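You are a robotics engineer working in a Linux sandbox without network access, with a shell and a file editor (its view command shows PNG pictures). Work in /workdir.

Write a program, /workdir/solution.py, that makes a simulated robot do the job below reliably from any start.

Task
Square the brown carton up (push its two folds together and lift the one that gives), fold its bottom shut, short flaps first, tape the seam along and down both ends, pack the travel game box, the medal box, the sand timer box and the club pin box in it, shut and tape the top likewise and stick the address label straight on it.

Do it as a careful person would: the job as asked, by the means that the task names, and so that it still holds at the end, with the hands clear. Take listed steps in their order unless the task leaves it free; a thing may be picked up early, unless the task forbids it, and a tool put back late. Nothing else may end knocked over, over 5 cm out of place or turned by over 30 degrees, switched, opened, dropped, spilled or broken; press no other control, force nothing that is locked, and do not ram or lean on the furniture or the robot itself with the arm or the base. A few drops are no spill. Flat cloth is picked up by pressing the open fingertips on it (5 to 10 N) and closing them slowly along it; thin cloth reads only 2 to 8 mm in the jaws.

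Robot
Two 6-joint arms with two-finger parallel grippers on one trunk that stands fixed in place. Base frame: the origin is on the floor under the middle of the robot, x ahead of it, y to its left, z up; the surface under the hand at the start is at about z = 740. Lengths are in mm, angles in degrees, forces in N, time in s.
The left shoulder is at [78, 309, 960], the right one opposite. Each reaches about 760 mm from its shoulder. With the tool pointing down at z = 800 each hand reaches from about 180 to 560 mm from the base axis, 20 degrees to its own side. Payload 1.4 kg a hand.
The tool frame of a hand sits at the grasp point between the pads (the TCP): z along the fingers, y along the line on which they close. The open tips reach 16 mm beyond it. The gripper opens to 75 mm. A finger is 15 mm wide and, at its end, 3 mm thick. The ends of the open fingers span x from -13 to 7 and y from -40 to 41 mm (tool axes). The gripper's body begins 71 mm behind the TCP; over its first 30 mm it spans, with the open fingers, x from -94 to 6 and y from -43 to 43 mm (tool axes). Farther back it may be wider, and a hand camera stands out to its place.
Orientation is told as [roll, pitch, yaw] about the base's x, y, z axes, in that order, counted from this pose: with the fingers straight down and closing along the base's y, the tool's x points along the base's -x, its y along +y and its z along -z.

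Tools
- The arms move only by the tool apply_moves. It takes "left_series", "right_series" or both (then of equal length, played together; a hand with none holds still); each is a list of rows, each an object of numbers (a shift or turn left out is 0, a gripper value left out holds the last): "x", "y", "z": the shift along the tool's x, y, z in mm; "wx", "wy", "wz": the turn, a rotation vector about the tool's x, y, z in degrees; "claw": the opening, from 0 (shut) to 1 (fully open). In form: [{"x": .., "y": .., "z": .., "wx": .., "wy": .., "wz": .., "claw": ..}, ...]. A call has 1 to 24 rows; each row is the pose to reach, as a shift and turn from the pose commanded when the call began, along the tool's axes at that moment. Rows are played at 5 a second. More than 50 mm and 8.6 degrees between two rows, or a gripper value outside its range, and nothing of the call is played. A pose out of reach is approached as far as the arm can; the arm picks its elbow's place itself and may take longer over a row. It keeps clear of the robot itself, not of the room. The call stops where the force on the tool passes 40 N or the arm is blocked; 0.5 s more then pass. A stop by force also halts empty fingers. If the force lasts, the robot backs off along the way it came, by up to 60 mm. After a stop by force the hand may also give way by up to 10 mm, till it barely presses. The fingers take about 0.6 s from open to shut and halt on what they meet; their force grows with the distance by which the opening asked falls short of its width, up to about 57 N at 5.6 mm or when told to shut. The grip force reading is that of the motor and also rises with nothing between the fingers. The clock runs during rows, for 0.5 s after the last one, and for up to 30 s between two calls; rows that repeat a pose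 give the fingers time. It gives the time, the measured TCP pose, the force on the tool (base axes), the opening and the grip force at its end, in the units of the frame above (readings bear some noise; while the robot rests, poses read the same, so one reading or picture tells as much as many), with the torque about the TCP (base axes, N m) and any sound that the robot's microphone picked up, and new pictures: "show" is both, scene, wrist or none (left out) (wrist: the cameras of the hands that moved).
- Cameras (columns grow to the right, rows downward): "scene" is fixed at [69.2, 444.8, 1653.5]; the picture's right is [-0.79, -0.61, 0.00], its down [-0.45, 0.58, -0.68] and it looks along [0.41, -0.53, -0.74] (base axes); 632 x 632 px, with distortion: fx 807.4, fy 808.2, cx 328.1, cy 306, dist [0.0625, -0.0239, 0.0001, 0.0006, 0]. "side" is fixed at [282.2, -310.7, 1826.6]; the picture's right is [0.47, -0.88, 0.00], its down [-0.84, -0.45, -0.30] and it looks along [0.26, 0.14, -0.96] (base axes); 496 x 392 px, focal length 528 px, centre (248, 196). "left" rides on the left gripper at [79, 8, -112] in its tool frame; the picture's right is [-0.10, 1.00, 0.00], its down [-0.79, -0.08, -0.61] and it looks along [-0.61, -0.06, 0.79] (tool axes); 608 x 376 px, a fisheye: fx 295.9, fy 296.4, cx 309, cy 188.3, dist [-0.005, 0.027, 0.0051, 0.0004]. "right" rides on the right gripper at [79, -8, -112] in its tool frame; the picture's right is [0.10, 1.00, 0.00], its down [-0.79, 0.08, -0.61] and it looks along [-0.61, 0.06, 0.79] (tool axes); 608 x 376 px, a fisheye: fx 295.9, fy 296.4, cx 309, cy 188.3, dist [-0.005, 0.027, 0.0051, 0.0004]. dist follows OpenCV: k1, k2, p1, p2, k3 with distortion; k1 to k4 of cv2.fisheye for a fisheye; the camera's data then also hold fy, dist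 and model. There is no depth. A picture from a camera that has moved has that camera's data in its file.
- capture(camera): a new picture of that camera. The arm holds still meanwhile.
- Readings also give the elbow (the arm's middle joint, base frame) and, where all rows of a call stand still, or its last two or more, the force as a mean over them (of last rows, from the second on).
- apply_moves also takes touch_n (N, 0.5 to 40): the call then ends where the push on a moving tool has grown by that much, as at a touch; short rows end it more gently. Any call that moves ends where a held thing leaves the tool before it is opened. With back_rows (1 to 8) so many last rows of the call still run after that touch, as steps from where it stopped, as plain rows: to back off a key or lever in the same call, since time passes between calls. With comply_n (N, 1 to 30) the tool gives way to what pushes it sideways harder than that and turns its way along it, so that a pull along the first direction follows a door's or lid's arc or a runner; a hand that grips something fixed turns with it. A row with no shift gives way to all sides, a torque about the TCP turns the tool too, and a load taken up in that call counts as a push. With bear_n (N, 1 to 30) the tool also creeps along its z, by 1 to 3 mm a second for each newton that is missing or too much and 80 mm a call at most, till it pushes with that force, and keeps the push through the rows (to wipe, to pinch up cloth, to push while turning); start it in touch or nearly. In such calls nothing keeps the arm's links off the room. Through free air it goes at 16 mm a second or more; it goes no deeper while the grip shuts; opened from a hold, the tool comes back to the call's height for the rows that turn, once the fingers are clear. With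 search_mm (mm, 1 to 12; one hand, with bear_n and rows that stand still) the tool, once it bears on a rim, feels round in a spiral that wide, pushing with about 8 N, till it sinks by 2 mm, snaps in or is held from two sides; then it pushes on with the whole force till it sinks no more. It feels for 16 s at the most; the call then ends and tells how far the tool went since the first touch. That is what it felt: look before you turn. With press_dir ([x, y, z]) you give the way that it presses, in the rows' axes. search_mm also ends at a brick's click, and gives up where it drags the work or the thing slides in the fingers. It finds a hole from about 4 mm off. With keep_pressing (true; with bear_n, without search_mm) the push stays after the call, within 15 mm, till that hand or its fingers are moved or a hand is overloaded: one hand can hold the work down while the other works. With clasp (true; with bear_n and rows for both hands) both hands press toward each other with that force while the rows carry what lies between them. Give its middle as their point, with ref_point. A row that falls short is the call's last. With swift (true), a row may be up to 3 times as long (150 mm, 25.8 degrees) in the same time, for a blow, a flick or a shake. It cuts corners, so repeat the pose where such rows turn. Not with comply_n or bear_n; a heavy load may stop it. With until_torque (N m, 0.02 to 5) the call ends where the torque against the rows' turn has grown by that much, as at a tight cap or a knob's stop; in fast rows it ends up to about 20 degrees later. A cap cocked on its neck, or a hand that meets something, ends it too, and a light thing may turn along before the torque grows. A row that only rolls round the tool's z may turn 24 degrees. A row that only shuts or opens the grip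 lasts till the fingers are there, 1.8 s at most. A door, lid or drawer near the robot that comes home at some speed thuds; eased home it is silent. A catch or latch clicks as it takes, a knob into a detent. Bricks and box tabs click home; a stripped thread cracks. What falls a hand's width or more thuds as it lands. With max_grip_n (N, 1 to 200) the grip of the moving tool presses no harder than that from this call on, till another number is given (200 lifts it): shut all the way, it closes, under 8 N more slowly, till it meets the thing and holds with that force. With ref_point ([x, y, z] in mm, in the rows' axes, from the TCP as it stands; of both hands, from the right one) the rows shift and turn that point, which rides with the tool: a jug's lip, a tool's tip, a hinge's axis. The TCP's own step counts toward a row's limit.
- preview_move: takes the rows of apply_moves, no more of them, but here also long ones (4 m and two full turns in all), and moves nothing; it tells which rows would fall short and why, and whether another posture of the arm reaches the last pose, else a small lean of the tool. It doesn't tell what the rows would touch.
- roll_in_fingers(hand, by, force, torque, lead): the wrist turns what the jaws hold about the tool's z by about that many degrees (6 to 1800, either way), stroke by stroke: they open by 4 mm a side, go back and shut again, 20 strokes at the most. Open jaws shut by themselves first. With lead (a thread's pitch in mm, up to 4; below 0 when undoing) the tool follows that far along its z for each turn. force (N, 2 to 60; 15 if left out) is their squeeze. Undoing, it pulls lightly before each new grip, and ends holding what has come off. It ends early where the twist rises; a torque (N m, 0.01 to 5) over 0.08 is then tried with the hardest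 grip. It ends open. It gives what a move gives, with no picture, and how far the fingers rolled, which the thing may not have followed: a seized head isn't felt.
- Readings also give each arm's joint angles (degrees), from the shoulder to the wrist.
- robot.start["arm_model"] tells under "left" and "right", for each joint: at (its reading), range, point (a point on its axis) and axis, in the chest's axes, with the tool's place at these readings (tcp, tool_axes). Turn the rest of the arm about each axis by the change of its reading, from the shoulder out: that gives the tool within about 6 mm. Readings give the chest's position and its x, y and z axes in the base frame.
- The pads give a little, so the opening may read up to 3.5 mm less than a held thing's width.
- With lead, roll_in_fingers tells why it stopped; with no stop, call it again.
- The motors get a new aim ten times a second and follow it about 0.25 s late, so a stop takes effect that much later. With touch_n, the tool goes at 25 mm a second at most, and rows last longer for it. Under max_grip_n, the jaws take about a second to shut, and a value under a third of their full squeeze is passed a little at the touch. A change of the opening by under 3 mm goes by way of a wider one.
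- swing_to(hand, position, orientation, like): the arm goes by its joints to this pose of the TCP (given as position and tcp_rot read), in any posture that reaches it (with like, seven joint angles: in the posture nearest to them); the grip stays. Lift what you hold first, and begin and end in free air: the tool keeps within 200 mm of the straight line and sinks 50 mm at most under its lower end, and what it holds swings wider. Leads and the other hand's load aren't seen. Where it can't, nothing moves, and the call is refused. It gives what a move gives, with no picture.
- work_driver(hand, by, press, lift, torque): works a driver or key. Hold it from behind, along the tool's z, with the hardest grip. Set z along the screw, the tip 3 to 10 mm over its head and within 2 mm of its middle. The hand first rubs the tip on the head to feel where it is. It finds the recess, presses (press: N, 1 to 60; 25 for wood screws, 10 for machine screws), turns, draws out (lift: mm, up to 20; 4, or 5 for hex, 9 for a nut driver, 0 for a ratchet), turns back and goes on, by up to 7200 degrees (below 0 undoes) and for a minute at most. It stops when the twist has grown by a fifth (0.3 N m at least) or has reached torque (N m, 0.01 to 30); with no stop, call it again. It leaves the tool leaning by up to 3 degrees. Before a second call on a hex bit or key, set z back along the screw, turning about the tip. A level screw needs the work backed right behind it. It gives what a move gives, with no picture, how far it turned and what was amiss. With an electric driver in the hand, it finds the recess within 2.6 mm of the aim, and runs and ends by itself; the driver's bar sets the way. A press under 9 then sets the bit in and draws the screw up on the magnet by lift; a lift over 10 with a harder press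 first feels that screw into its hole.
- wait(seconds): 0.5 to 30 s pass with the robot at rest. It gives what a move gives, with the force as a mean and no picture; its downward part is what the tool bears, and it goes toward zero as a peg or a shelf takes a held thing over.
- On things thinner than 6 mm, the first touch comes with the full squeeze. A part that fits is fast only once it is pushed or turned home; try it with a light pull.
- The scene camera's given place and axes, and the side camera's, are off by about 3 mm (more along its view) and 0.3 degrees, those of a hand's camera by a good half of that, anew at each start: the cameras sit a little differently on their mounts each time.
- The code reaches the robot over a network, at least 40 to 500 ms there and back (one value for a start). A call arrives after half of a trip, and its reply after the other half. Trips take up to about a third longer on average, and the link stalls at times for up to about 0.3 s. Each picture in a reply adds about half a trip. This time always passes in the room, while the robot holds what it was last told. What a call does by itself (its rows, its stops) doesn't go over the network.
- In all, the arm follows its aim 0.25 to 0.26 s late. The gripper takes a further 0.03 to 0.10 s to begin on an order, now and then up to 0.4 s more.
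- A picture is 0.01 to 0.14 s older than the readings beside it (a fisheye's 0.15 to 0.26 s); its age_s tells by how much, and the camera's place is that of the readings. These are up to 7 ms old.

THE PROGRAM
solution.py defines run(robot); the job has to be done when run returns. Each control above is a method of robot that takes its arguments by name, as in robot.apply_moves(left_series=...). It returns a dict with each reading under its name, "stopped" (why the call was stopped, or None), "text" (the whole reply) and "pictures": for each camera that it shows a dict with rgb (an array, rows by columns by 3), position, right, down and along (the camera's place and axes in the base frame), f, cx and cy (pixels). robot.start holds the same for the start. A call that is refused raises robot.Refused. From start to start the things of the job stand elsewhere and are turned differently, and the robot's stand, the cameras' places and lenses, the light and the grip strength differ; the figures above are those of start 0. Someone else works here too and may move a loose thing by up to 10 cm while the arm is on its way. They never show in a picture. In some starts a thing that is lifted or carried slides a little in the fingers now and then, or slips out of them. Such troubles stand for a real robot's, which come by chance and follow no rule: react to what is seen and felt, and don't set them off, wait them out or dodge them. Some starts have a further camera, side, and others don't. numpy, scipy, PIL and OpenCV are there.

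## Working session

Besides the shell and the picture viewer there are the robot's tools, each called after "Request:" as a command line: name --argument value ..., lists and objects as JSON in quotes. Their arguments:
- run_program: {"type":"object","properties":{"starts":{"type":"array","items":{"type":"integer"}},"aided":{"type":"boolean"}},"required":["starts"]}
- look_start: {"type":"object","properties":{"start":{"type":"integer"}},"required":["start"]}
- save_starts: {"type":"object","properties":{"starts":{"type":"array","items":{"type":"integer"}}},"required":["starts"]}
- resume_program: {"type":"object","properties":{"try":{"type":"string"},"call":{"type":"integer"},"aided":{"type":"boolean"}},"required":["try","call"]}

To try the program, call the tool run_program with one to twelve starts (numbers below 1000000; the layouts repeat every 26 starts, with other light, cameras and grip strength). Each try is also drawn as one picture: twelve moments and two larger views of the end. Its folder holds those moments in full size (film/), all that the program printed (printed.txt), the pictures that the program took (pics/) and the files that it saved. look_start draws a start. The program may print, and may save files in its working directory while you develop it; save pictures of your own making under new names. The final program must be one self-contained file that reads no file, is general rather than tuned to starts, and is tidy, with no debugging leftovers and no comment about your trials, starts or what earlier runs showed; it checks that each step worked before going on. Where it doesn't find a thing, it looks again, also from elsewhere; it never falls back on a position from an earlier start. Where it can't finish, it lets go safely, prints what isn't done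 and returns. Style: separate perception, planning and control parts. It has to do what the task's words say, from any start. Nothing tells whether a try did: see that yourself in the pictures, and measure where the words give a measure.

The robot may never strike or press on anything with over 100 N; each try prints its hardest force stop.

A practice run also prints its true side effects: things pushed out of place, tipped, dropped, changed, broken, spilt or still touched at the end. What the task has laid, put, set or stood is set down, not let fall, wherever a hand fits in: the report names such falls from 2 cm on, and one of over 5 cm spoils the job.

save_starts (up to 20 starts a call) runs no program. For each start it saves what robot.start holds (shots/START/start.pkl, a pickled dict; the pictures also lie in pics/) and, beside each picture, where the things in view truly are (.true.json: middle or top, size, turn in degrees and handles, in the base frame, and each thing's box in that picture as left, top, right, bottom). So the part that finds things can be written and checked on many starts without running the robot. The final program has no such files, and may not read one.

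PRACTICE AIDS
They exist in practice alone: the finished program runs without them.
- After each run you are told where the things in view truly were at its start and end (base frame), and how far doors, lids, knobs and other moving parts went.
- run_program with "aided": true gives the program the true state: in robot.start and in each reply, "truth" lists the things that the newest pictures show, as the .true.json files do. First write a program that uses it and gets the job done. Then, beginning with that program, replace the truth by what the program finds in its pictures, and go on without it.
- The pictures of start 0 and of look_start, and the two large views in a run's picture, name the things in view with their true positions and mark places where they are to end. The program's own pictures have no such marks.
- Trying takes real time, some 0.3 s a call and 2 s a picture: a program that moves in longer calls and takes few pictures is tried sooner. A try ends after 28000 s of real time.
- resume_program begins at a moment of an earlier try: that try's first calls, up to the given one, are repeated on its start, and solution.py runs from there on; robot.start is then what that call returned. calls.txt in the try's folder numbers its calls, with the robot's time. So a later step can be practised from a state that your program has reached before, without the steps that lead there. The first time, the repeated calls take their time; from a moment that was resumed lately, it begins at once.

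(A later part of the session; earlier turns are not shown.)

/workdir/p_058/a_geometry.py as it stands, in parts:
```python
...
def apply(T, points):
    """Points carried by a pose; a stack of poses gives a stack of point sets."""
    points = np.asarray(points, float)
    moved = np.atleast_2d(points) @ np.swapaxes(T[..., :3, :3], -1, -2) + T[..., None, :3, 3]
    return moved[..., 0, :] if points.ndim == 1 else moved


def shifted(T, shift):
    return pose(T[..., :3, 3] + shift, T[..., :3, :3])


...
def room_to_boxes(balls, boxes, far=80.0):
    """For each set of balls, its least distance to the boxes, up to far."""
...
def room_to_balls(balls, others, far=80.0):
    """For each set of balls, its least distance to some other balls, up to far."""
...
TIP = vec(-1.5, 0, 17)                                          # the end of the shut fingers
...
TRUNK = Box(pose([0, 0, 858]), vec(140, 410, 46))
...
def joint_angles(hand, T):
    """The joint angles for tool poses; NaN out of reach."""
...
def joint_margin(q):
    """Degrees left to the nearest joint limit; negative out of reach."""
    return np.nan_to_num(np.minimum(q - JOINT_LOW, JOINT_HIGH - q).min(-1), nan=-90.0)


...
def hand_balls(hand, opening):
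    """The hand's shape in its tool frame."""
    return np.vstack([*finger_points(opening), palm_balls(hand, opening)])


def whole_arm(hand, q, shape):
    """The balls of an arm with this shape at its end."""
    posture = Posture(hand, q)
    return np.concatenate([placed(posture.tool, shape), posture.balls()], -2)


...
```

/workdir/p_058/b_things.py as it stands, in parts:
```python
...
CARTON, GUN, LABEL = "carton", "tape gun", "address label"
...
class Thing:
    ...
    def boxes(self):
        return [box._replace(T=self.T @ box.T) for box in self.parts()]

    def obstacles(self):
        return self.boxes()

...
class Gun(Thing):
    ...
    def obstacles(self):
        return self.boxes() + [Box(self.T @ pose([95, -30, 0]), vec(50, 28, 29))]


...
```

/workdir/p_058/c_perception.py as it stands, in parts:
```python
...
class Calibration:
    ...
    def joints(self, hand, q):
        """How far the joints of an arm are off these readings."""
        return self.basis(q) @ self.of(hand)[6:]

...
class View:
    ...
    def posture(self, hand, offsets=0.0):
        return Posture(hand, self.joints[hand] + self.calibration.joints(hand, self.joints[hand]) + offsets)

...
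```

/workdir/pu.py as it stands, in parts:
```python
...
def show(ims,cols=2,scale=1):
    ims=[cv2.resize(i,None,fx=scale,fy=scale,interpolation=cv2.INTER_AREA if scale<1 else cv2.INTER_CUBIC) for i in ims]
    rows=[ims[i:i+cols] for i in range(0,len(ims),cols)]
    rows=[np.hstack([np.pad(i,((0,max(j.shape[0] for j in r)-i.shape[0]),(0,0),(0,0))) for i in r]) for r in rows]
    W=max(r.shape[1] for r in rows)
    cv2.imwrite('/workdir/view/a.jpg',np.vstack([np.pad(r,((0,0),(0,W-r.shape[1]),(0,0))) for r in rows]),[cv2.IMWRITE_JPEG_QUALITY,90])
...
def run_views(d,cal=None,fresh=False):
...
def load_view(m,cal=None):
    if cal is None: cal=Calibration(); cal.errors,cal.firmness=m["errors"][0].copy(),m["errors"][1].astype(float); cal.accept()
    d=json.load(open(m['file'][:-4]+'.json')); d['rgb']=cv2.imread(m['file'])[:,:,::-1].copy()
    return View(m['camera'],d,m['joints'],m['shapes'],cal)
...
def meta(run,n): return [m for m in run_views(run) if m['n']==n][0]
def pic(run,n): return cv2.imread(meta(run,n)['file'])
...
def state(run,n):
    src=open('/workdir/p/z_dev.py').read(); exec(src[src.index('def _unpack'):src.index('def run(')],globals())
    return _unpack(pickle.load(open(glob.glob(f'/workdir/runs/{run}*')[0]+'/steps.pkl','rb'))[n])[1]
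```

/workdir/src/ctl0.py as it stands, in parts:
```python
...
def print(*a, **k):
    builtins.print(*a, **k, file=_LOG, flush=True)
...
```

```bash
cd /workdir; cat f.sh; W=190 ./f.sh 058 119 240 305
```

```text
#!/bin/bash
# f.sh run start from to [extra -v pattern]
sed 's/array//g; s/np.float64//g; s/  */ /g; s/\[ /[/g; s/the commanded pose is now.*//' runs/$1_start$2/log.txt | awk -F'[][]' -v a=$3 -v b=$4 '$2>=a && $2<=b' | grep -Ev "done, cpu${5:+|$5}" | cut -c1-${W:-175}
[241] TEXT ['stopped in row 2 (right hand): the held thing left the tool; 
[242] TEXT ['stopped in row 2 (right hand): the held thing left the tool; 
[243] pinch [-2.3 -1.7 -2.7] [-0. -0.3 -1.7] 17.8
[244] [437. -171. 866.] -94.0 fbf0 ftf1 kbf0 ktf1 kw92 lbf96 rbf157 rtf0 rw88
[254] locate 1.3 [435.3 -172.7 865.5] -92.6 support 0.90/307 tint 0.96 {'skew': 88, 'right': 99, 'left': 97}
[254] truth [434.5 -173.5 866. ] -93.0 fbf0 kbf0 kw93 lbf96 ltf0 lw87 rbf98 rtf0 rw87
[254] learnt [435.4 -172.9 865.5] -92.6 0.89 [98, 99]
[254] == 4 fold the long flaps of the bottom t=442
[259] locate 1.3 [435.8 -173.9 865.5] -92.9 support 0.94/335 tint 0.96 {'skew': 88, 'right': 97, 'left': 95}
[259] truth [434.5 -173.5 866. ] -93.0 fbf0 ftf1 kbf0 kw93 lbf96 ltf0 lw87 rbf98 rw87
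[259] learnt [435.8 -174.2 865.5] -92.9 0.93 []
[263] TEXT ['the left forearm leant on something, up to 7 N']
[264] TEXT ['the left forearm leant on something, up to 5 N']
[265] TEXT ['left hand out of reach, approached as far as the arm can: row 1 (row 1: the arm would meet the other arm; short by 4.0 mm and 0.0 degrees)', 'the left forearm leant on something
[266] TEXT ['the left forearm leant on something, up to 7 N']
[269] locate 1.3 [438.9 -214.1 865.5] -46.5 support 0.87/297 tint 0.95 {'skew': 88, 'right': 94, 'left': 97}
[269] locate 1.3 [438.3 -184.9 865.5] -96.7 support 0.30/-0 tint 0.93 {'skew': 73, 'right': 97, 'left': 95}
[269] truth [437. -214.5 866. ] -47.0 fbf0 ftf0 kbf0 kw93 lbf96 ltf0 lw87 rbf96 rw87
[269] learnt [439. -214.4 865.5] -46.5 0.86 [88]
[275] locate 1.3 [439. -206.9 865.5] -41.1 support 0.29/-0 tint 0.65 {'skew': 88, 'right': 95, 'left': 97, 'far': -1, 'near': -1}
[275] locate 1.0 [551. -315.7 865.5] -83.4 support 0.28/-0 tint 0.91 {'skew': 89, 'right': 97, 'left': 96, 'far': -2, 'near': -7}
[275] truth [589. -269.5 930.5] -125.0 fbf-3 ftf0 kbf0 kw89 lbf96 lw91 rbf96 rtf0 rw91
[275] TROUBLE <lambda>:2966 > fold:2663 > approach:2373 > observe:2304 the carton is not where it was
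[286] locate 1.3 [458.6 -212.2 865.5] -55.1 support 0.23/-0 tint 0.79 {'skew': 87, 'right': 49, 'left': 97, 'near': -7, 'far': 3}
[286] locate 1.15 [603. -202. 865.5] -61.6 support 0.35/-0 tint 0.92 {'skew': 35, 'right': 94, 'near': -1, 'far': 1, 'left': -15}
[286] locate 1.15 [585.4 -214.7 865.5] -51.5 support 0.30/-0 tint 0.94 {'skew': 22, 'right': 94, 'left': 97, 'near': -2, 'far': 0}
[286] locate 1.15 [588.9 -215.7 865.5] -51.4 support 0.29/-0 tint 0.93 {'skew': 20, 'right': 93, 'left': 96, 'near': -5, 'far': 0}
[286] locate 1.0 [509.7 -148.9 865.5] -93.9 support 0.28/-0 tint 0.97 {'skew': 87, 'near': 99, 'right': 90, 'left': 96, 'far': -5}
[286] truth [602.5 -400. 866. ] -117.0 fbf-1 ftf1 kbf0 kw90 lbf96 lw90 rbf95 rtf0 rw90
[292] locate 1.3 [449.6 -212.9 865.5] -53.2 support 0.18/-0 tint 0.79 {'skew': 83, 'right': 98, 'far': 100, 'left': 95, 'near': 5}
[292] locate 1.15 [579.2 -219.6 865.5] -47.0 support 0.33/-0 tint 0.94 {'skew': 17, 'right': 94, 'left': 97, 'near': -3, 'far': -1}
[292] locate 1.15 [586.3 -212.7 865.5] -51.5 support 0.34/-0 tint 0.94 {'skew': 22, 'right': 94, 'near': 5, 'far': 1, 'left': -16}
[292] locate 1.15 [593. -205.9 865.5] -54.9 support 0.34/-0 tint 0.94 {'skew': 30, 'right': 32, 'near': -1, 'far': -2, 'left': 0}
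[292] locate 1.0 [483.5 -164.9 865.5] -88.6 support 0.27/-0 tint 0.94 {'skew': 87, 'right': 95, 'left': 97, 'near': 2, 'far': 1}
[292] truth [[534.0, -365.0, 866.0]] -117.0 fbf-1 ftf1 kbf0 lbf96 lw90 rbf95 rtf0 rw90
[298] locate 1.3 [458.1 -216.6 865.5] -55.4 support 0.24/-0 tint 0.83 {'skew': 88, 'right': 94, 'near': 1, 'far': 1, 'left': 0}
[298] locate 1.15 [579.5 -219.7 865.5] -47.1 support 0.35/0 tint 0.95 {'skew': 18, 'right': 94, 'near': -5, 'far': -1, 'left': -20}
[298] locate 1.15 [594.5 -205.4 865.5] -55.6 support 0.33/-0 tint 0.95 {'skew': 31, 'right': 32, 'left': 94, 'near': -3, 'far': -3}
[298] locate 1.15 [586.7 -212.1 865.5] -50.9 support 0.37/0 tint 0.94 {'skew': 24, 'right': 49, 'near': -2, 'far': 2, 'left': -14}
[298] locate 1.0 [427.9 -79.7 865.5] -89.9 support 0.34/-0 tint 0.83 {'skew': 89, 'near': 25, 'right': 91, 'far': 52, 'left': 51}
[298] truth [602.5 -400. 866. ] -117.0 fbf-1 ftf1 kbf0 kw90 lbf96 lw90 rbf95 rtf0 rw90
[300] travel left miss [-2.9 3.2 -12.6] 3.4
[304] locate 1.3 [430.5 -197.3 865.5] -53.2 support 0.29/-0 tint 0.60 {'skew': 87, 'right': 94, 'left': 97, 'far': -1, 'near': -3}
[304] locate 1.0 [483.9 -165.9 865.5] -85.8 support 0.29/-0 tint 0.70 {'skew': 89, 'right': 95, 'left': 98, 'far': -12, 'near': 4}
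[304] truth [[534.0, -365.0, 866.0]] -117.0 fbf-1 ftf1 kbf0 lbf96 ltf0 lw90 rbf95 rtf0 rw90
[304] TROUBLE <lambda>:2966 > fold:2663 > approach:2373 > observe:2304 the carton is not where it was
```

```bash
cd /workdir; W=190 ./f.sh 058 104 326 400 "fold "
```

```text
[328] locate 1.3 [436.3 -156.2 865.5] -94.7 support 0.85/271 tint 0.94 {'skew': 87, 'right': 101, 'left': 98}
[328] truth [435.5 -158.5 866. ] -94.0 fbf0 kbf-1 kw93 lbf97 ltf0 lw87 rbf98 rtf0 rw87
[328] learnt [436.8 -155.2 865.5] -94.5 0.80 [98, 102]
[333] locate 1.3 [436.8 -158.1 865.5] -94.6 support 0.85/271 tint 0.93 {'skew': 88, 'right': 100, 'left': 96}
[333] truth [435.5 -158.5 866. ] -94.0 fbf0 ftf1 kbf-1 kw93 lbf97 ltf0 lw87 rbf98 rw87
[333] learnt [437.1 -157.8 865.5] -94.6 0.84 []
[338] TEXT ['left hand out of reach, approached as far as the arm can: row 15 (row 15: the arm would meet the other arm; short by 3.0 mm and 1.0 degrees)']
[339] TEXT ['left hand out of reach, approached as far as the arm can: row 1 (row 1: the arm would meet the other arm; short by 4.0 mm and 0.0 degrees)']
[340] TEXT ['left hand out of reach, approached as far as the arm can: row 1 (row 1: the arm would meet the other arm; short by 24.0 mm and 0.0 degrees)']
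[344] locate 1.3 [430.3 -197. 865.5] -54.2 support 0.90/291 tint 1.00 {'skew': 88, 'right': 100, 'left': 99}
[344] locate 1.3 [443.6 -172.8 865.5] -102.3 support 0.33/-0 tint 0.98 {'skew': 85, 'right': 98, 'left': 97}
[344] truth [431.5 -197.5 866. ] -54.0 fbf-1 ftf-2 kbf-1 kw93 lbf97 ltf0 lw87 rbf98 rw87
[344] learnt [430.3 -196.5 865.5] -54.3 0.89 [88]
[351] locate 1.3 [444.9 -169.2 865.5] -66.9 support 0.90/197 tint 1.00 {'skew': 87, 'right': 100, 'left': 98}
[351] truth [446. -169.5 866. ] -67.0 fbf0 ftf-1 kbf-1 kw93 lbf97 lw87 rbf98 rtf0 rw87
[351] learnt [445.3 -169.2 865.5] -67.4 0.91 []
[351] TROUBLE <lambda>:2966 > fold:2657 > bring:2549 > draw:2541 > drag:2523 > approach:2374 the carton has moved
[360] locate 1.3 [444.3 -169.7 865.5] -67.6 support 0.94/417 tint 0.99 {'skew': 88, 'right': 99, 'left': 99, 'near': 0, 'far': -2}
[360] truth [446. -169.5 866. ] -67.0 fbf0 ftf-1 kbf-1 kw93 lbf97 ltf0 lw87 rbf98 rtf0 rw87
[360] learnt [444.5 -169.6 865.5] -67.6 0.94 [88, 0, 99, -2, 99]
[366] locate 1.3 [446.6 -167.3 865.5] -67.4 support 0.93/264 tint 0.99 {'skew': 88, 'right': 99, 'left': 97}
[366] truth [446. -169.5 866. ] -67.0 fbf0 ftf-1 kbf-1 ktf1 kw93 lbf97 ltf0 lw87 rbf98 rw87
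[366] learnt [449.5 -165. 865.5] -67.3 0.80 []
[376] locate 1.3 [421.8 -221.8 865.5] -49.6 support 0.93/269 tint 1.00 {'skew': 89, 'right': 99, 'left': 96}
[376] locate 1.3 [440.8 -183.5 865.5] -66.7 support 0.41/0 tint 0.95 {'skew': 91, 'right': 103, 'left': 100}
[376] truth [420.5 -225. 866. ] -49.0 fbf-1 ftf-1 kbf-1 ktf1 kw93 lbf97 ltf0 lw87 rbf98 rw87
[376] learnt [422.5 -221.6 865.5] -49.9 0.87 [89]
[381] locate 1.3 [419.3 -223.9 865.5] -48.9 support 0.90/171 tint 1.00 {'skew': 88, 'right': 101, 'left': 97, 'far': -3, 'near': 1}
[381] truth [420.5 -225. 866. ] -49.0 fbf-1 ftf-1 kbf-1 ktf1 kw93 lbf97 ltf0 lw87 rbf98 rw87
[381] learnt [419.3 -224.6 865.5] -48.7 0.90 [-4, 1]
[398] [419.5 -228.5 866. ] -51.0 fbf1 ftf2 kbf89 ktf2 kw93 lbf97 lw87 rbf98 rw87
```

```bash
cd /workdir; cat t_v.py; python3 - <<'E'
from pu import *
M=run_views('058_start119')
print([(m['n'],m['camera']) for m in M if 250<m['n']<290])
ims=[cv2.imread(m['file']) for m in M if m['camera']=='scene' and 254<m['n']<283]
show(ims,2,0.9)
for m in M:
    if m['camera']=='scene' and 254<m['n']<283: print(m['n'],m['joints'])
E
```

```text
from pu import *
run=sys.argv[1]; M=run_views(run); ns=eval(sys.argv[2])
show([cv2.resize(cv2.imread(m['file']),None,fx=1,fy=1)[:400] if m['camera']!='scene' else cv2.imread(m['file'])[:400] for n in ns for m in M if m['n']==n],int(sys.argv[3]) if len(sys.argv)>3 else 2,float(sys.argv[4]) if len(sys.argv)>4 else 1)
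print([(m['n'],m['camera']) for m in M if min(ns)-3<=m['n']<=max(ns)+3])
[(252, 'scene'), (253, 'left'), (254, 'right'), (257, 'scene'), (258, 'left'), (259, 'right'), (267, 'scene'), (268, 'left'), (269, 'right'), (273, 'scene'), (274, 'left'), (275, 'right'), (283, 'scene'), (284, 'side'), (285, 'left'), (286, 'right'), (289, 'scene')]
257 {'left': array([ 46.5,  28.5,  68.9,  41.9,  54.5, -33.9]), 'right': array([ -0.2,  -9. ,  98.5,  73. ,  79. , -70. ])}
267 {'left': array([63.6, 49.4, 39.1, 48.2, 99.9,  8.8]), 'right': array([ -0.8,  -9.4,  98.5,  73.4,  77.7, -70.5])}
273 {'left': array([ 29.6,  55.4,  56.2,   8.2,  17.8, -60. ]), 'right': array([-17.2, -16.8, 134.9,  31.2,  46.8, -45.5])}
```

View /workdir/view/a.jpg

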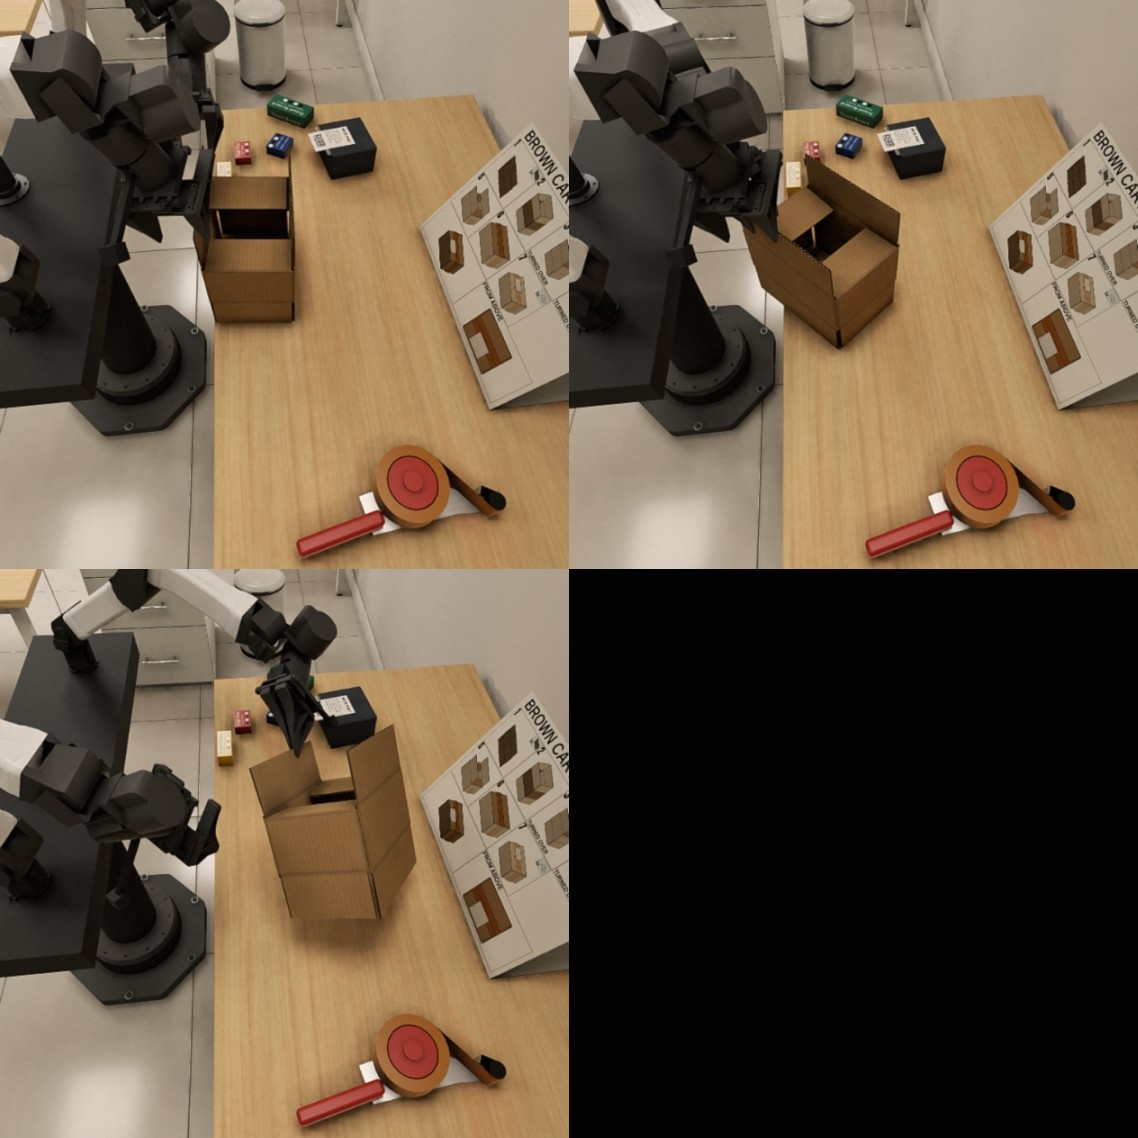

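```bash
cd /workdir; cat p/d_planning.py; sed -n 60,142p p/a_geometry.py | head -5; grep -n "class Posture" -A75 p/a_geometry.py | head -150
```

```text
# =============================================================================
# PLANNING: ways through free air
# =============================================================================
class Aim(namedtuple("Aim", "T force point", defaults=[np.zeros(3), TIP])):
    """A true pose of the tool, and the force that it is to put on the world at a point of its own."""

    def toward(self, other, share):
        """Part of the way to another aim, with the point on a straight line."""
        force, point = (a + share * (b - a) for a, b in zip(self[1:], other[1:]))
        at_point = pose(point)
        return Aim(blend(self.T @ at_point, other.T @ at_point, share) @ inv(at_point), force, point)

    def pressing(self, force):
        return self._replace(force=np.asarray(force, float))

    def off(self, shift):
        """This aim shifted, with no force."""
        return Aim(shifted(self.T, shift), point=self.point)


class NoWay(Trouble):
    """Something stands between an arm and its goal."""


JOINT_WEIGHT = vec(7, 7, 5, 4, 3, 1.7)                          # about the mm that a degree of each joint moves


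def route(hand, start, goal, shape, boxes, other_arm, wanted=22.0):
    """Joint angles from start to goal whose straight connections keep clear of the boxes and the other arm."""
    def room(q):                                                # the wrist has to keep off the first joint's axis too
        wrist_out = ((Posture(hand, q).wrist - ARM_BASE[hand]) * level(-SIDE[hand] * q[:, 0])).sum(-1)
        return np.minimum(room_of(hand, q, shape, boxes, other_arm), wrist_out - 50)

    def length(step):
        return norm(step * JOINT_WEIGHT)

    ends = np.array([start, goal])
    room_at_ends = room(ends)

    def free(a, b):
        q = np.linspace(a, b, int(length(b - a) / 20) + 2)
        needed = np.minimum(wanted, (room_at_ends - 1 + 0.1 * length(q[:, None] - ends)).min(1))
        return all(np.all(room(q[k::4]) >= needed[k::4]) for k in range(min(4, len(q))))

    def straightened(path):
        path = [q for a, b in zip(path, path[1:]) for q in np.linspace(a, b, 3, endpoint=False)] + [goal]
        short, k = [start], 0
        while k < len(path) - 1:
            k = next((j for j in range(len(path) - 1, k + 1, -1) if free(path[k], path[j])), k + 1)
            short.append(path[k])
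        return short

    if free(start, goal):
        return [start, goal]
    random = np.random.default_rng(0)
    trees = [[start]], [[goal]]
    for i in range(2000):
        mine, theirs = trees[i % 2], trees[1 - i % 2]
        q = mine[random.integers(len(mine))][-1] + random.normal(size=6) * random.choice([12, 30, 60, 110]) / JOINT_WEIGHT
        if joint_margin(q) < 3:
            continue
        stem, other = (min(tree, key=lambda branch: length(branch[-1] - q)) for tree in (mine, theirs))
        if free(stem[-1], q):
            mine.append(stem + [q])
            if free(q, other[-1]):
                return straightened(straightened((stem + [q] + other[::-1])[::1 if i % 2 == 0 else -1]))
    raise NoWay(f"the {hand} arm finds no free way")


    return np.stack([cos(degrees), sin(degrees), 0 * cos(degrees)], -1)


def mix(u, v, degrees):
    """The direction u, turned by this angle toward v."""
219:class Posture:
220-    """An arm at some joint angles (or at a stack of them)."""
221-
222-    def __init__(self, hand, q):
223-        self.side = SIDE[hand]
224-        out, self.normal = level(-self.side * q[..., 0]), level(90 - self.side * q[..., 0])
225-        upper = 90 - q[..., 1]
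226-        fore = upper - q[..., 2]
227-        pitch = fore - q[..., 3]
228-        self.base = ARM_BASE[hand] + 0 * out
229-        self.shoulder = self.base + SHOULDER_OUT * out
230-        self.elbow = self.shoulder + UPPER_ARM * mix(out, Z, upper)
231-        self.crook = self.elbow + CROOK * mix(out, Z, fore + 90)
232-        self.hinge = self.elbow + FOREARM * mix(out, Z, fore + FOREARM_BEND)
233-        self.link, self.over = mix(out, Z, pitch), mix(out, Z, pitch + 90)
234-        self.wrist = self.hinge + WRIST_LINK * self.link
235-        z = mix(self.link, self.normal, self.side * (q[..., 4] - 90))
236-        R = axes(z, x=mix(-self.over, np.cross(self.over, z), -self.side * q[..., 5]))
237-        self.tool = pose(self.wrist - R @ WRIST_IN_TOOL, R)
238-
239-    def joint_lines(self):
240-        """A point on each joint's axis, and that axis."""
241-        points = [self.base, self.shoulder, self.elbow, self.hinge, self.wrist, self.wrist]
242-        lines = [-self.side * Z + 0 * self.base, self.normal, self.normal, self.normal, self.side * self.over,
243-                 -self.side * self.tool[..., :3, 2]]
244-        return np.stack(points, -2), np.stack(lines, -2)
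245-
246-    def levers(self, point):
247-        """How far a point of the tool moves for each radian of each joint."""
248-        points, lines = self.joint_lines()
249-        return np.cross(lines, apply(self.tool, point)[..., None, :] - points)
250-
251-    def balls(self):
252-        rods = [(0.75 * self.shoulder + 0.25 * self.elbow, self.elbow, 42, 5), (self.crook, self.hinge, 38, 8),
253-                (self.wrist + 40 * self.over, self.wrist + 75 * self.over, 34, 2),
254-                (self.hinge, self.hinge + 50 * self.over + 40 * self.link, 36, 3)]
255-        return np.stack([np.concatenate([a + (b - a) * share, np.full_like(a[..., :1], radius)], -1)
256-                         for a, b, radius, count in rods for share in np.linspace(0, 1, count)], -2)
257-
258-
259-# A finger that closes toward -y, in slices: z, least x, greatest x, thickness.
260-FINGER_SLICES = [(17, -7, 4, 3), (8, -14, 4.5, 5.5), (0, -20, 5, 8), (-12, -31, 5.5, 11.5), (-25, -42, 6, 15),
261-                 (-35, -56, 7, 18), (-45, -70, 7.5, 21), (-54, -94, 8, 24)]
262-FINGER = np.vstack([rod((x0, y, z), (x1, y, z), 0, 21) for z, x0, x1, thick in FINGER_SLICES for y in (0, thick)])
263-RAIL = rod((-86, 0, -68), (0, 0, -68), 8, 22)
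264-PALM = np.vstack([rod((x, -33, -76), (x, 33, -76), 12, 22) for x in (-83, -56, -30, -3)]
265-                 + [rod((-44, 0, -112), (-44, 0, -185), 30, 25), rod((-10, 0, -120), (65, 0, -120), 7, 15)])
266-MIRROR = vec(1, -1, 1, 1)
267-
268-
269-def finger_points(opening):
270-    finger = FINGER + [0, opening / 2, 0, 0]
271-    return finger, finger * MIRROR
272-
273-
274-def palm_balls(hand, opening):
275-    rail = RAIL + [0, max(35.0, opening / 2 + 16), 0, 0]
276-    return np.vstack([rail, rail * MIRROR, PALM, [[85, 8 * SIDE[hand], -117, 17]]])
277-
278-
279-def hand_balls(hand, opening):
280-    """The hand's shape in its tool frame."""
281-    return np.vstack([*finger_points(opening), palm_balls(hand, opening)])
282-
283-
284-def whole_arm(hand, q, shape):
285-    """The balls of an arm with this shape at its end."""
286-    posture = Posture(hand, q)
287-    return np.concatenate([placed(posture.tool, shape), posture.balls()], -2)
288-
289-
290-def room_of(hand, q, shape, boxes, other_arm=()):
291-    """For each row of joint angles, the least distance of the arm from boxes, from itself and from the other arm."""
292-    balls = whole_arm(hand, q, shape)
293-    end, upper_arm = balls[:, :len(shape)][:, shape[:, 3] > 0], balls[:, len(shape):len(shape) + 5]
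294-    gaps = norm(end[:, :, None, :3] - upper_arm[:, None, :, :3]) - end[:, :, None, 3] - upper_arm[:, None, :, 3]
```

```bash
cd /workdir; W=200 ./f.sh 058 110 600 765 "learnt|locate 1.3|   truth \[" 
```

```text
[600] truth ['[415.0, -211.0, 794.0] 133.0']
[600] == 10 pack the sand timer box t=1148
[600] packing left False 0 [360. 20. 757.]
[603] locate 1.0 [364.4 161.6 757. ] 78.4 support 0.80/36 tint 0.88 {}
[603] truth ['[372.0, 162.0, 757.0] 75.0']
[604] close 0.98 [1. 5.3 -9.7]
[606] pick miss [0.3 -1.2 -0.1]
[607] width 32.8 34.0
[610] held as meant: 1.00
[610] truth ['[362.0, 18.0, 812.0] -1.0'] seen (([359.7, 19.4, 802.2]), ([-0. , -0.2, 0.2, 1. ]), ([-0. , 0.4, 0.3]))
[612] put miss [5.5 -2.8 8.7]
[613] put miss [5.1 -2.6 1.5]
[618] truth ['[359.0, 20.0, 757.0] -1.0']
[618] packing right True 34 [384.6 -242.9 765.5]
[623] truth ['[359.0, 20.0, 757.0] -1.0']
[624] close 0.99 [-0.2 -0. 0.2]
[626] pick miss [-0.8 -1. -1.9]
[627] width 32.8 34.0
[632] truth [400.5 -224. 792. ] -48.0 ftf0 kbf90 ktf0 kw93 ltf0 lw87 rbf90 rtf0 rw87
[633] held as meant: 1.00
[633] truth ['[399.0, -226.0, 957.0] -48.0'] seen (([405.6, -223.9, 955.5]), ([1. , 0.1, 0.6, 1. ]), ([0. , -0.1, -0. ]))
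[641] TEXT ['stopped in row 5 (right hand): the force on the tool passed its limit at 42 N (the readings are from after the stop); 
[641] TROUBLE <lambda>:2971 > pack:2848 > carry:2453 > put:2439 > move:2148 > play:2106 > send:2129 stopped in row 5 (right hand): the force on the tool passed its limit at 42 N (the readings are from
[648] held as meant: 1.00
[648] truth ['[364.0, 22.0, 803.0] -1.0'] seen (([367.1, 22.5, 803.6]), ([0.5, 0.2, -0. , 1. ]), ([0.2, 0.6, -0.1]))
[653] put miss [2.4 1.6 0.4]
[664] truth [400.5 -224. 792. ] -48.0 fbf90 ftf0 kbf90 ktf0 kw93 lbf90 ltf0 lw87 rtf0
[664] packing right True 34 [383.8 -243.4 765.5]
[669] locate 1.0 [368.7 -45.6 757. ] 0.8 support 1.00/55 tint 0.92 {}
[669] truth ['[364.0, -44.0, 757.0] 0.0']
[669] TROUBLE <lambda>:2971 > pack:2848 > carry:2452 > pick:2385 > approach:2374 the sand timer box has moved
[679] truth [400.5 -224. 792. ] -48.0 ftf0 kbf90 ktf0 kw93 lbf90 ltf0 lw87 rtf0 rw87
[679] packing left False 20 [360. 0. 757.]
[680] TEXT ["left hand out of reach, approached as far as the arm can: row 12 (row 12: the arm would meet the robot's body; short by 9.0 mm and 6.0 degrees)"]
[680] TROUBLE <lambda>:2971 > pack:2846 > shift:2456 > carry:2452 > pick:2385 > approach:2372 > place_hands:2364 > _spy_travel:3025 > travel:2186 > play:2106 > send:2129 a row was out of reach
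[690] truth [400.5 -224. 792. ] -48.0 fbf90 ftf0 kbf90 ktf0 kw93 lbf90 ltf0 lw87 rtf0
[690] packing left False 19 [360. 20. 757.]
[693] truth ['[364.0, -44.0, 757.0] 0.0']
[694] close 0.98 [5.7 0.4 -2.9]
[696] pick miss [0.5 0.9 -0.1]
[697] width 32.5 34.0
[700] held as meant: 1.00
[700] truth ['[354.0, 19.0, 804.0] -17.0'] seen (([358.9, 18.1, 802.3]), ([0.3, 0.1, 0.3, 1. ]), ([0.1, -0.6, -0. ]))
[703] put miss [5.2 -2.8 4.4]
[704] put miss [2.5 -1.6 0.2]
[709] truth ['[357.0, 20.0, 757.0] -17.0']
[709] packing right True 35 [384.3 -243.9 765.5]
[714] truth ['[357.0, 20.0, 757.0] -17.0']
[715] close 1.00 [-0. -0.1 0.2]
[720] pick miss [-0.9 -2.1 -7.8]
[720] TROUBLE <lambda>:2971 > pack:2848 > carry:2452 > pick:2392 the fingers do not get round the sand timer box
[730] truth [400.5 -224. 792. ] -48.0 fbf90 ftf0 kbf90 ktf0 kw93 lbf90 ltf0 lw87 rtf0
[730] packing right True 34 [384.8 -245.2 765.5]
[735] truth ['[357.0, 20.0, 757.0] -17.0']
[736] close 1.00 [-0. -0.1 0.3]
[741] pick miss [-2. -2.8 -8.7]
[741] TROUBLE <lambda>:2971 > pack:2848 > carry:2452 > pick:2392 the fingers do not get round the sand timer box
[752] truth [400.5 -224. 792. ] -48.0 fbf90 ftf0 kbf90 ktf0 kw93 lbf90 ltf0 lw87 rtf0
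[752] packing right True 43 [386.5 -247.4 765.5]
[758] truth ['[357.0, 20.0, 757.0] -17.0']
[759] close 1.00 [-0.1 0. -0.3]
[764] pick miss [-0.8 -1.3 -7.1]
[764] FAILED attempt:2952 > <lambda>:2971 > pack:2848 > carry:2452 > pick:2392 Trouble('the fingers do not get round the sand timer box')
```

```bash
cd /workdir; sed -n 2436,2440p solution.py; ls runs/058_start110; sed -n '639,643p;716,722p' runs/058_start110/calls.txt | cut -c1-250; W=200 ./f.sh 058 110 483 600 "locate|   truth \[[0-9]" | grep -E "packing|put miss|close|learnt"
```

```text
        for aim in aims[1:-1]:
            arms.servo({hand: aim}, step=15)
        for _ in range(3):                                      # on down, until it rests on something
            arms.move({hand: aims[-1].pressing(-(2.5 + arms.load[hand].weight) * Z)}, step=10, rest=1)
            log("   put miss", arms.miss(hand))
calls.txt
film
film.png
log.txt
pics
printed.txt
solution.py
steps.pkl
views.pkl
639 1217.3 s apply_moves
640 1219.1 s apply_moves
641 1221.0 s apply_moves
642 1222.4 s apply_moves
643 1224.1 s apply_moves
716 1369.9 s apply_moves
717 1371.0 s apply_moves
718 1372.2 s apply_moves
719 1373.3 s apply_moves
720 1375.1 s apply_moves
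721 1376.4 s apply_moves
722 1378.3 s apply_moves
[483] learnt [404.2 -176.2 794. ] -95.4 0.82 []
[488] learnt [407.7 -177.7 794. ] -98.4 0.88 []
[499] learnt [407.3 -224. 794. ] -47.1 0.91 []
[499] packing left False 0 [360. -20. 757.]
[502] learnt [369.2 309.5 757. ] 60.4 0.70 []
[503] close 0.97 [-1.3 2.5 -10.1]
[514] put miss [4.6 -6.6 6.8]
[515] put miss [4.7 -6.7 1.1]
[520] learnt [355. -16.1 757. ] 46.6 0.60 []
[520] packing right True 30 [432.7 -205.8 770.3]
[525] learnt [361. -19.2 757. ] 44.1 0.99 []
[526] close 0.99 [-0.1 0. -0.1]
[535] learnt [407.7 -223.4 794. ] -47.1 0.88 []
[542] put miss [7.8 3.4 2.7]
[548] learnt [425.7 -208.3 764.5] -47.9 0.87 []
[548] packing left False 0 [360. 40. 753.]
[551] learnt [457.4 229.4 753. ] 125.2 0.66 []
[552] close 0.98 [2.5 -8.2 -11.9]
[565] put miss [1.3 -0. 8.2]
[566] put miss [-0.2 0.4 1.9]
[571] learnt [357. 42.1 753. ] 128.0 0.78 []
[571] packing right True 20 [427.1 -205.4 800.6]
[576] learnt [366.3 37.6 753. ] 134.9 0.99 []
[577] close 1.00 [-0.1 0.2 -2.1]
[587] learnt [406.6 -222.5 794. ] -47.2 0.87 []
[593] put miss [4.8 3.8 5.4]
[594] put miss [4.9 3.5 -0.1]
[600] learnt [420.1 -208.8 794.9] -46.5 0.91 []
[600] packing left False 0 [360. 20. 757.]
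```

```bash
cd /workdir; cat > t_a.py <<'E'
from pu import *
S=state('058_start110',600); th=S['things']; c=th[CARTON]; print(c.centre,c.yaw,{k:(t.centre,round(t.yaw)) for k,t in th.items()})
for n in (624,715,736,759):
    v=load_view(meta('058_start110',n)); T=v.posture('right').tool; G=shifted(T,-50*Z); q=joint_angles('right',G)
    B=whole_arm('right',q,hand_balls('right',60))
    r=[room_to_boxes(B[i:i+1],c.boxes()) for i in range(len(B))]; i=int(np.argmin(r))
    print(n,q,'margin',joint_margin(q),'z',G[:3,2].round(2),'tip',apply(G,TIP),'low',(B[:,2]-B[:,3]).min().round(1),'carton',round(float(r[i]),1),i,len(B),B[i],'trunk',room_to_boxes(B,[TRUNK]),'other',room_to_balls(B,whole_arm('left',v.joints['left'],hand_balls('left',75))))
    print('   items',{k:round(float(room_to_boxes(B,t.obstacles()))) for k,t in th.items() if k!='sand timer box'})
show([pic('058_start110',n) for n in (713,715)],2,1)
E
OMP_NUM_THREADS=1 python3 t_a.py; grep -n "^\[7[12][0-9]\]" runs/058_start110/log.txt | cut -c1-150 | tail -12
```

```text
[ 406.6 -222.5  794. ] -47.152199462962706 {'carton': (array([ 406.6, -222.5,  794. ]), -47), 'tape gun': (array([ 463.2, -570.4,  769. ]), 37), 'address label': (array([626. , 116.1, 814.4]), 17), 'sand timer box': (array([373. , 162.1, 757. ]), 75), 'club pin box': (array([538.4, 145.8, 752. ]), 99)}
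624 [44.5 50.8 80.1 41.3 97.4 44.7] margin 46.74939998634892 z [ 0.2  0.  -1. ] tip [380.1  22.7 750.6] low 749.4 carton 53.5 124 171 [383.3 -23.8 837.6   8. ] trunk 55.74725341796875 other 80.0
   items {'carton': 53, 'tape gun': 80, 'address label': 80, 'club pin box': 80}
715 [42.8 51.2 77.9 48.  94.4 58.4] margin 40.041488645541506 z [ 0.1 -0.  -1. ] tip [371.3  18.4 757.2] low 756.5 carton 41.6 112 171 [399.8 -46.  832.4   0. ] trunk 55.3641357421875 other 80.0
   items {'carton': 42, 'tape gun': 80, 'address label': 80, 'club pin box': 80}
736 [43.1 51.5 79.  43.8 98.8 58.9] margin 44.22045112059908 z [ 0.2 -0.  -1. ] tip [387.5  17.7 749.3] low 748.1 carton 44.8 123 171 [398.9 -34.1 840.1   8. ] trunk 55.07305908203125 other 80.0
   items {'carton': 45, 'tape gun': 80, 'address label': 80, 'club pin box': 80}
759 [42.5 51.7 76.8 48.3 94.2 58.5] margin 39.659836302949145 z [ 0.1 -0.  -1. ] tip [375.4  19.3 757.6] low 756.9 carton 43.1 123 171 [394.7 -34.9 845.7   8. ] trunk 54.89874267578125 other 80.0
   items {'carton': 43, 'tape gun': 80, 'address label': 80, 'club pin box': 80}
440:[714]    locate 1.3 [360.5  19.8 757. ] -16.0 support 0.99/51 tint 0.93 {}
441:[714]    truth ['[357.0, 20.0, 757.0] -17.0']
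442:[714]    learnt [360.2  19.7 757. ] -16.1 1.00 []
443:[715]    close 1.00 [-0.  -0.1  0.2]
444:[720]    pick miss [-0.9 -2.1 -7.8]
445:[720] TROUBLE <lambda>:2971 > pack:2848 > carry:2452 > pick:2392 the fingers do not get round the sand timer box
```

View /workdir/view/a.jpg

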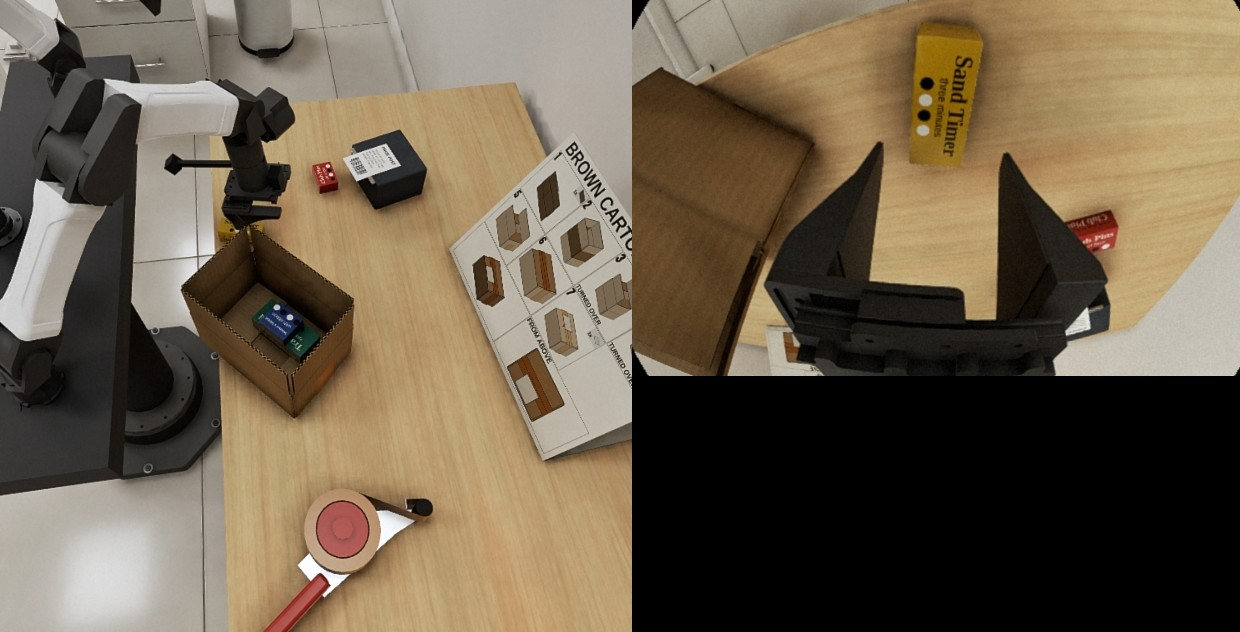

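```bash
cd /workdir; W=170 ./f.sh 058 125 620 935 "locate|   fold |held as|pick miss|width|truth \[.*\] seen" | grep -vE "^\[[0-9]+\] truth \['" | cut -c1-150
```

```text
[620] truth [382. -181. 792.] -88.0 fbf90 kbf90 ktf1 kw92 lbf92 ltf0 lw88 rbf96 rtf0 rw88
[620] learnt [390.6 -174.6 794. ] -85.7 0.80 []
[620] == 8 pack the travel game box t=933
[625] truth [382. -181. 792.] -88.0 ftf0 kbf90 ktf1 kw92 lbf92 ltf0 lw88 rbf96 rtf0 rw88
[625] learnt [389.7 -175.8 794. ] -86.6 0.86 []
[635] truth [390.5 -231.5 792. ] -48.0 ftf0 kbf90 ktf-1 kw92 ltf0 lw88 rbf96 rtf0 rw88
[635] learnt [397.4 -222.4 794. ] -47.1 0.85 []
[635] packing left False 0 [340. 60. 757.]
[638] learnt [374.5 225. 757. ] -177.4 0.64 []
[639] close 0.98 [6.2 -0.3 -7.9]
[651] put miss [1.1 -2.8 3.8]
[652] put miss [1.2 -1.9 2.2]
[657] learnt [338.3 62.9 757. ] 151.7 0.71 []
[657] packing right True 31 [420.1 -201.3 770.3]
[662] learnt [343.2 61.2 757. ] 149.6 0.98 []
[663] close 0.99 [-0.3 -0.1 -1.1]
[674] truth [390.5 -231.5 792. ] -48.0 fbf90 ftf0 kbf90 ktf-1 kw92 lbf92 ltf0 lw88 rtf0 rw88
[674] learnt [400.3 -224.9 794. ] -47.1 0.86 []
[681] put miss [7.3 4.3 3.5]
[682] put miss [6.8 4.2 0.8]
[688] learnt [419.9 -204. 764.5] -46.1 0.87 []
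[688] == 9 pack the medal box t=1026
[688] packing left False 0 [340. 40. 753.]
[691] learnt [495.5 148. 753. ] 120.4 0.75 []
[692] close 0.98 [2.4 -2.1 -10.5]
[701] put miss [3.8 -2.1 6.2]
[702] put miss [4.6 -2.3 1.9]
[707] learnt [336. 46. 753.] 129.9 0.80 []
[707] packing right True 25 [423.9 -208.4 800.6]
[712] learnt [343.1 42.8 753. ] 135.1 0.94 []
[713] close 1.00 [-0.8 0.6 -2.5]
[724] truth [390.5 -231.5 792. ] -48.0 fbf90 ftf0 kbf90 ktf-1 kw92 ltf0 lw88 rtf0 rw88
[724] learnt [399.5 -225.7 794. ] -47.3 0.86 []
[733] put miss [6.7 4.7 6.2]
[734] put miss [7.1 4.1 0.2]
[740] learnt [414.8 -210.5 794.9] -47.9 0.95 []
[740] == 10 pack the sand timer box t=1091
[740] packing left False 0 [300. 80. 757.]
[743] learnt [517.2 244.3 757. ] -177.5 0.68 []
[744] close 0.98 [2.2 -0.7 -9.4]
[754] put miss [1.3 -0.2 3.4]
[755] put miss [0.9 0.2 1.3]
[760] learnt [300.1 82. 757. ] 135.8 0.78 []
[760] packing right True 34 [377.4 -246.1 765.5]
[763] travel right miss [2.7 3.4 5.8] 1.0
[765] learnt [304. 81.6 757. ] 134.4 0.98 []
[766] close 1.00 [-0.3 0.2 -1. ]
[777] truth [390.5 -231.5 792. ] -48.0 fbf90 ftf0 kbf90 ktf-1 kw92 ltf0 lw88 rbf90 rtf0 rw88
[777] learnt [398.9 -225.6 794. ] -47.3 0.88 []
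[784] put miss [4.7 -0.1 1.2]
[790] == 11 pack the club pin box t=1155
[790] packing left False 2 [340. 40. 752.]
[793] learnt [500.2 56.5 752. ] 90.6 0.74 []
[794] close 0.98 [-1.5 -8.1 -9.8]
[799] TROUBLE <lambda>:2971 > pack:2846 > shift:2456 > carry:2452 > pick:2397 the club pin box is not between the fingers
[808] truth [389.5 -232.5 792. ] -48.0 fbf90 ftf0 kbf90 ktf-1 kw92 lbf90 ltf0 lw88 rtf0 rw88
[808] learnt [397.4 -224.7 794. ] -47.7 0.85 [0, 66, -2, -1]
[808] packing left False 2 [360. 60. 752.]
[811] learnt [526.9 91.7 752. ] 91.5 0.84 []
[811] TROUBLE <lambda>:2971 > pack:2846 > shift:2456 > carry:2452 > pick:2385 > approach:2374 the club pin box has moved
[820] truth [389.5 -232.5 792. ] -48.0 ftf0 kbf90 ktf-1 kw92 lbf90 ltf0 lw88 rtf0
[820] learnt [396.9 -224.8 794. ] -47.4 0.87 [0, 62, 1, 1]
[820] packing left False 2 [360. 60. 752.]
[823] learnt [532.6 95.8 752. ] 90.2 0.88 []
[824] close 0.98 [-2.1 -4.6 -11. ]
[833] put miss [5.5 -2.9 5.8]
[834] put miss [4.9 -2.4 0.3]
[839] learnt [356.4 63.4 752. ] 135.0 0.80 []
[839] packing right True 48 [375.5 -244.5 796.5]
[844] learnt [362.6 62.6 752. ] 134.2 0.95 []
[845] close 0.99 [0.8 -0.2 -2.9]
[855] truth [389.5 -232.5 792. ] -48.0 fbf90 ftf0 kbf90 ktf-1 kw92 lbf90 ltf0 lw88 rtf0 rw88
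[855] learnt [397.1 -225.6 794. ] -47.4 0.81 []
[862] put miss [3.7 -1. 3.9]
[863] put miss [3.3 -1.7 3.3]
[864] put miss [2.8 -1.9 0.4]
[870] learnt [371.8 -244.2 793.2] -47.3 0.85 []
[870] == 12 fold the short flaps of the top t=1259
[875] truth [389.5 -232.5 792. ] -48.0 ftf0 kbf90 ktf-1 kw92 ltf0 lw88 rbf90 rtf0 rw88
[875] learnt [401.8 -225.6 794. ] -44.4 0.80 [3, 5]
[879] fold 11 (([-0.7, -0.8, 0.6]), ([2.2, -2.5, -0.1])) (([0.8, -1.1, -1.6]), ([-1.4, 3.2, -0.2]))
[880] fold 18 (([-0.2, -0.4, 1.7]), ([2.8, -3.2, -1.1])) (([1. , -1.2, -2.1]), ([-2. , 3.6, -0.2]))
[881] fold 25 (([0.5, -1.1, 3.1]), ([2.9, -3.3, -1.4])) (([0.9, -1.1, -1.8]), ([-1.8, 3.3, -0.1]))
[882] fold 36 (([3.8, -3.1, 4.6]), ([3.1, -3.4, -2.4])) (([-0.4, -1.4, 0.5]), ([-1.6, 2.5, 0.1]))
[883] fold 47 (([6.5, -5.3, 9.7]), ([3.3, -3.4, -2.7])) (([-2.9, -0.3, 0. ]), ([-1.5, 1.8, 0.3]))
[884] fold 58 (([7.7, -6.3, 9.4]), ([3.4, -3.2, -3. ])) (([-3. , 1.4, 0.6]), ([-1.5, 1.6, 0.3]))
[885] fold 69 (([4.1, -1.4, 6.5]), ([2.6, -1.7, -1.9])) (([-2.6, 1.8, 1. ]), ([-1.4, 1.4, 0.2]))
[886] fold 80 (([1.7, 0.9, 0.8]), ([2.3, -1.4, -2.8])) (([-2.8, 2.5, 1.6]), ([-1.4, 1.3, 0. ]))
[887] fold 91 (([1.4, 1.4, -1.1]), ([2. , -0.8, -3. ])) (([-2.4, 2.1, 0.9]), ([-1.4, 0.8, 0.4]))
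[888] fold 100 (([-3.4, 2.9, -3.9]), ([0.9, -0. , -3.3])) (([-1.5, 1.7, 1.1]), ([-1.4, 1.1, 0.3]))
[890] [388.5 -235.5 792. ] -47.0 ftf0 ktf-1 kw92 lbf90 ltf96 lw88 rbf90 rtf0 rw88
[897] truth [386. -233.5 792. ] -47.0 ftf0 kbf90 ktf-1 kw92 ltf56 lw88 rbf90 rtf0 rw88
[897] learnt [395.9 -227.2 794. ] -46.0 0.86 [55, 84]
[902] truth [386. -233.5 792. ] -47.0 ftf0 kbf90 ktf-1 kw92 lbf90 ltf56 lw88 rbf90 rtf0
[902] learnt [395.4 -229.8 794. ] -46.1 0.85 []
[906] crease 25 [0.1 -0.2 -0.4] [-0. 0.8 0.2]
[907] crease 0 [-0.5 0.1 1.6] [-0.3 1. -0.8]
[908] crease -20 [2.5 -1.6 -1.2] [0.1 0.5 -3.6]
[909] crease -36.0 [0.3 0.1 -1. ] [0.1 0.7 -2.9]
[913] pinch [-2.3 -0.6 -0.2] [-0.4 0.7 2.2] 12.9
[914] [385.5 -231. 792. ] -48.0 ftf0 kbf90 ktf-1 kw92 lbf90 ltf164 lw88 rbf90 rw88
[923] truth [384.5 -231. 792. ] -49.0 ftf0 kbf90 ktf-1 kw92 lbf90 ltf94 lw88 rtf0 rw88
[923] learnt [393.2 -224.1 794. ] -48.4 0.95 [96, 0]
[923] TROUBLE fold_short_flaps:2721 a short flap does not stay down
[932] truth [384.5 -231. 792. ] -49.0 fbf90 ftf0 kbf90 ktf-1 kw92 lbf90 ltf94 lw88 rbf90 rtf0 rw88
[932] learnt [393.1 -225.8 794. ] -47.5 0.94 [1, 1, 1, 97]
[934] TEXT ["left hand out of reach, approached as far as the arm can: row 12 (row 12: the arm would meet the robot's body; short by 5.0 mm and 5.0 de
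[935] TEXT ["left hand out of reach, approached as far as the arm can: row 1 (row 1: the arm would meet the robot's body; short by 6.0 mm and 7.0 degr
[935] TROUBLE fold_short_flaps:2714 > fold:2663 > approach:2372 > place_hands:2364 > _spy_travel:3025 > travel:2190 > move:2148 > play:2106 > send:212
```

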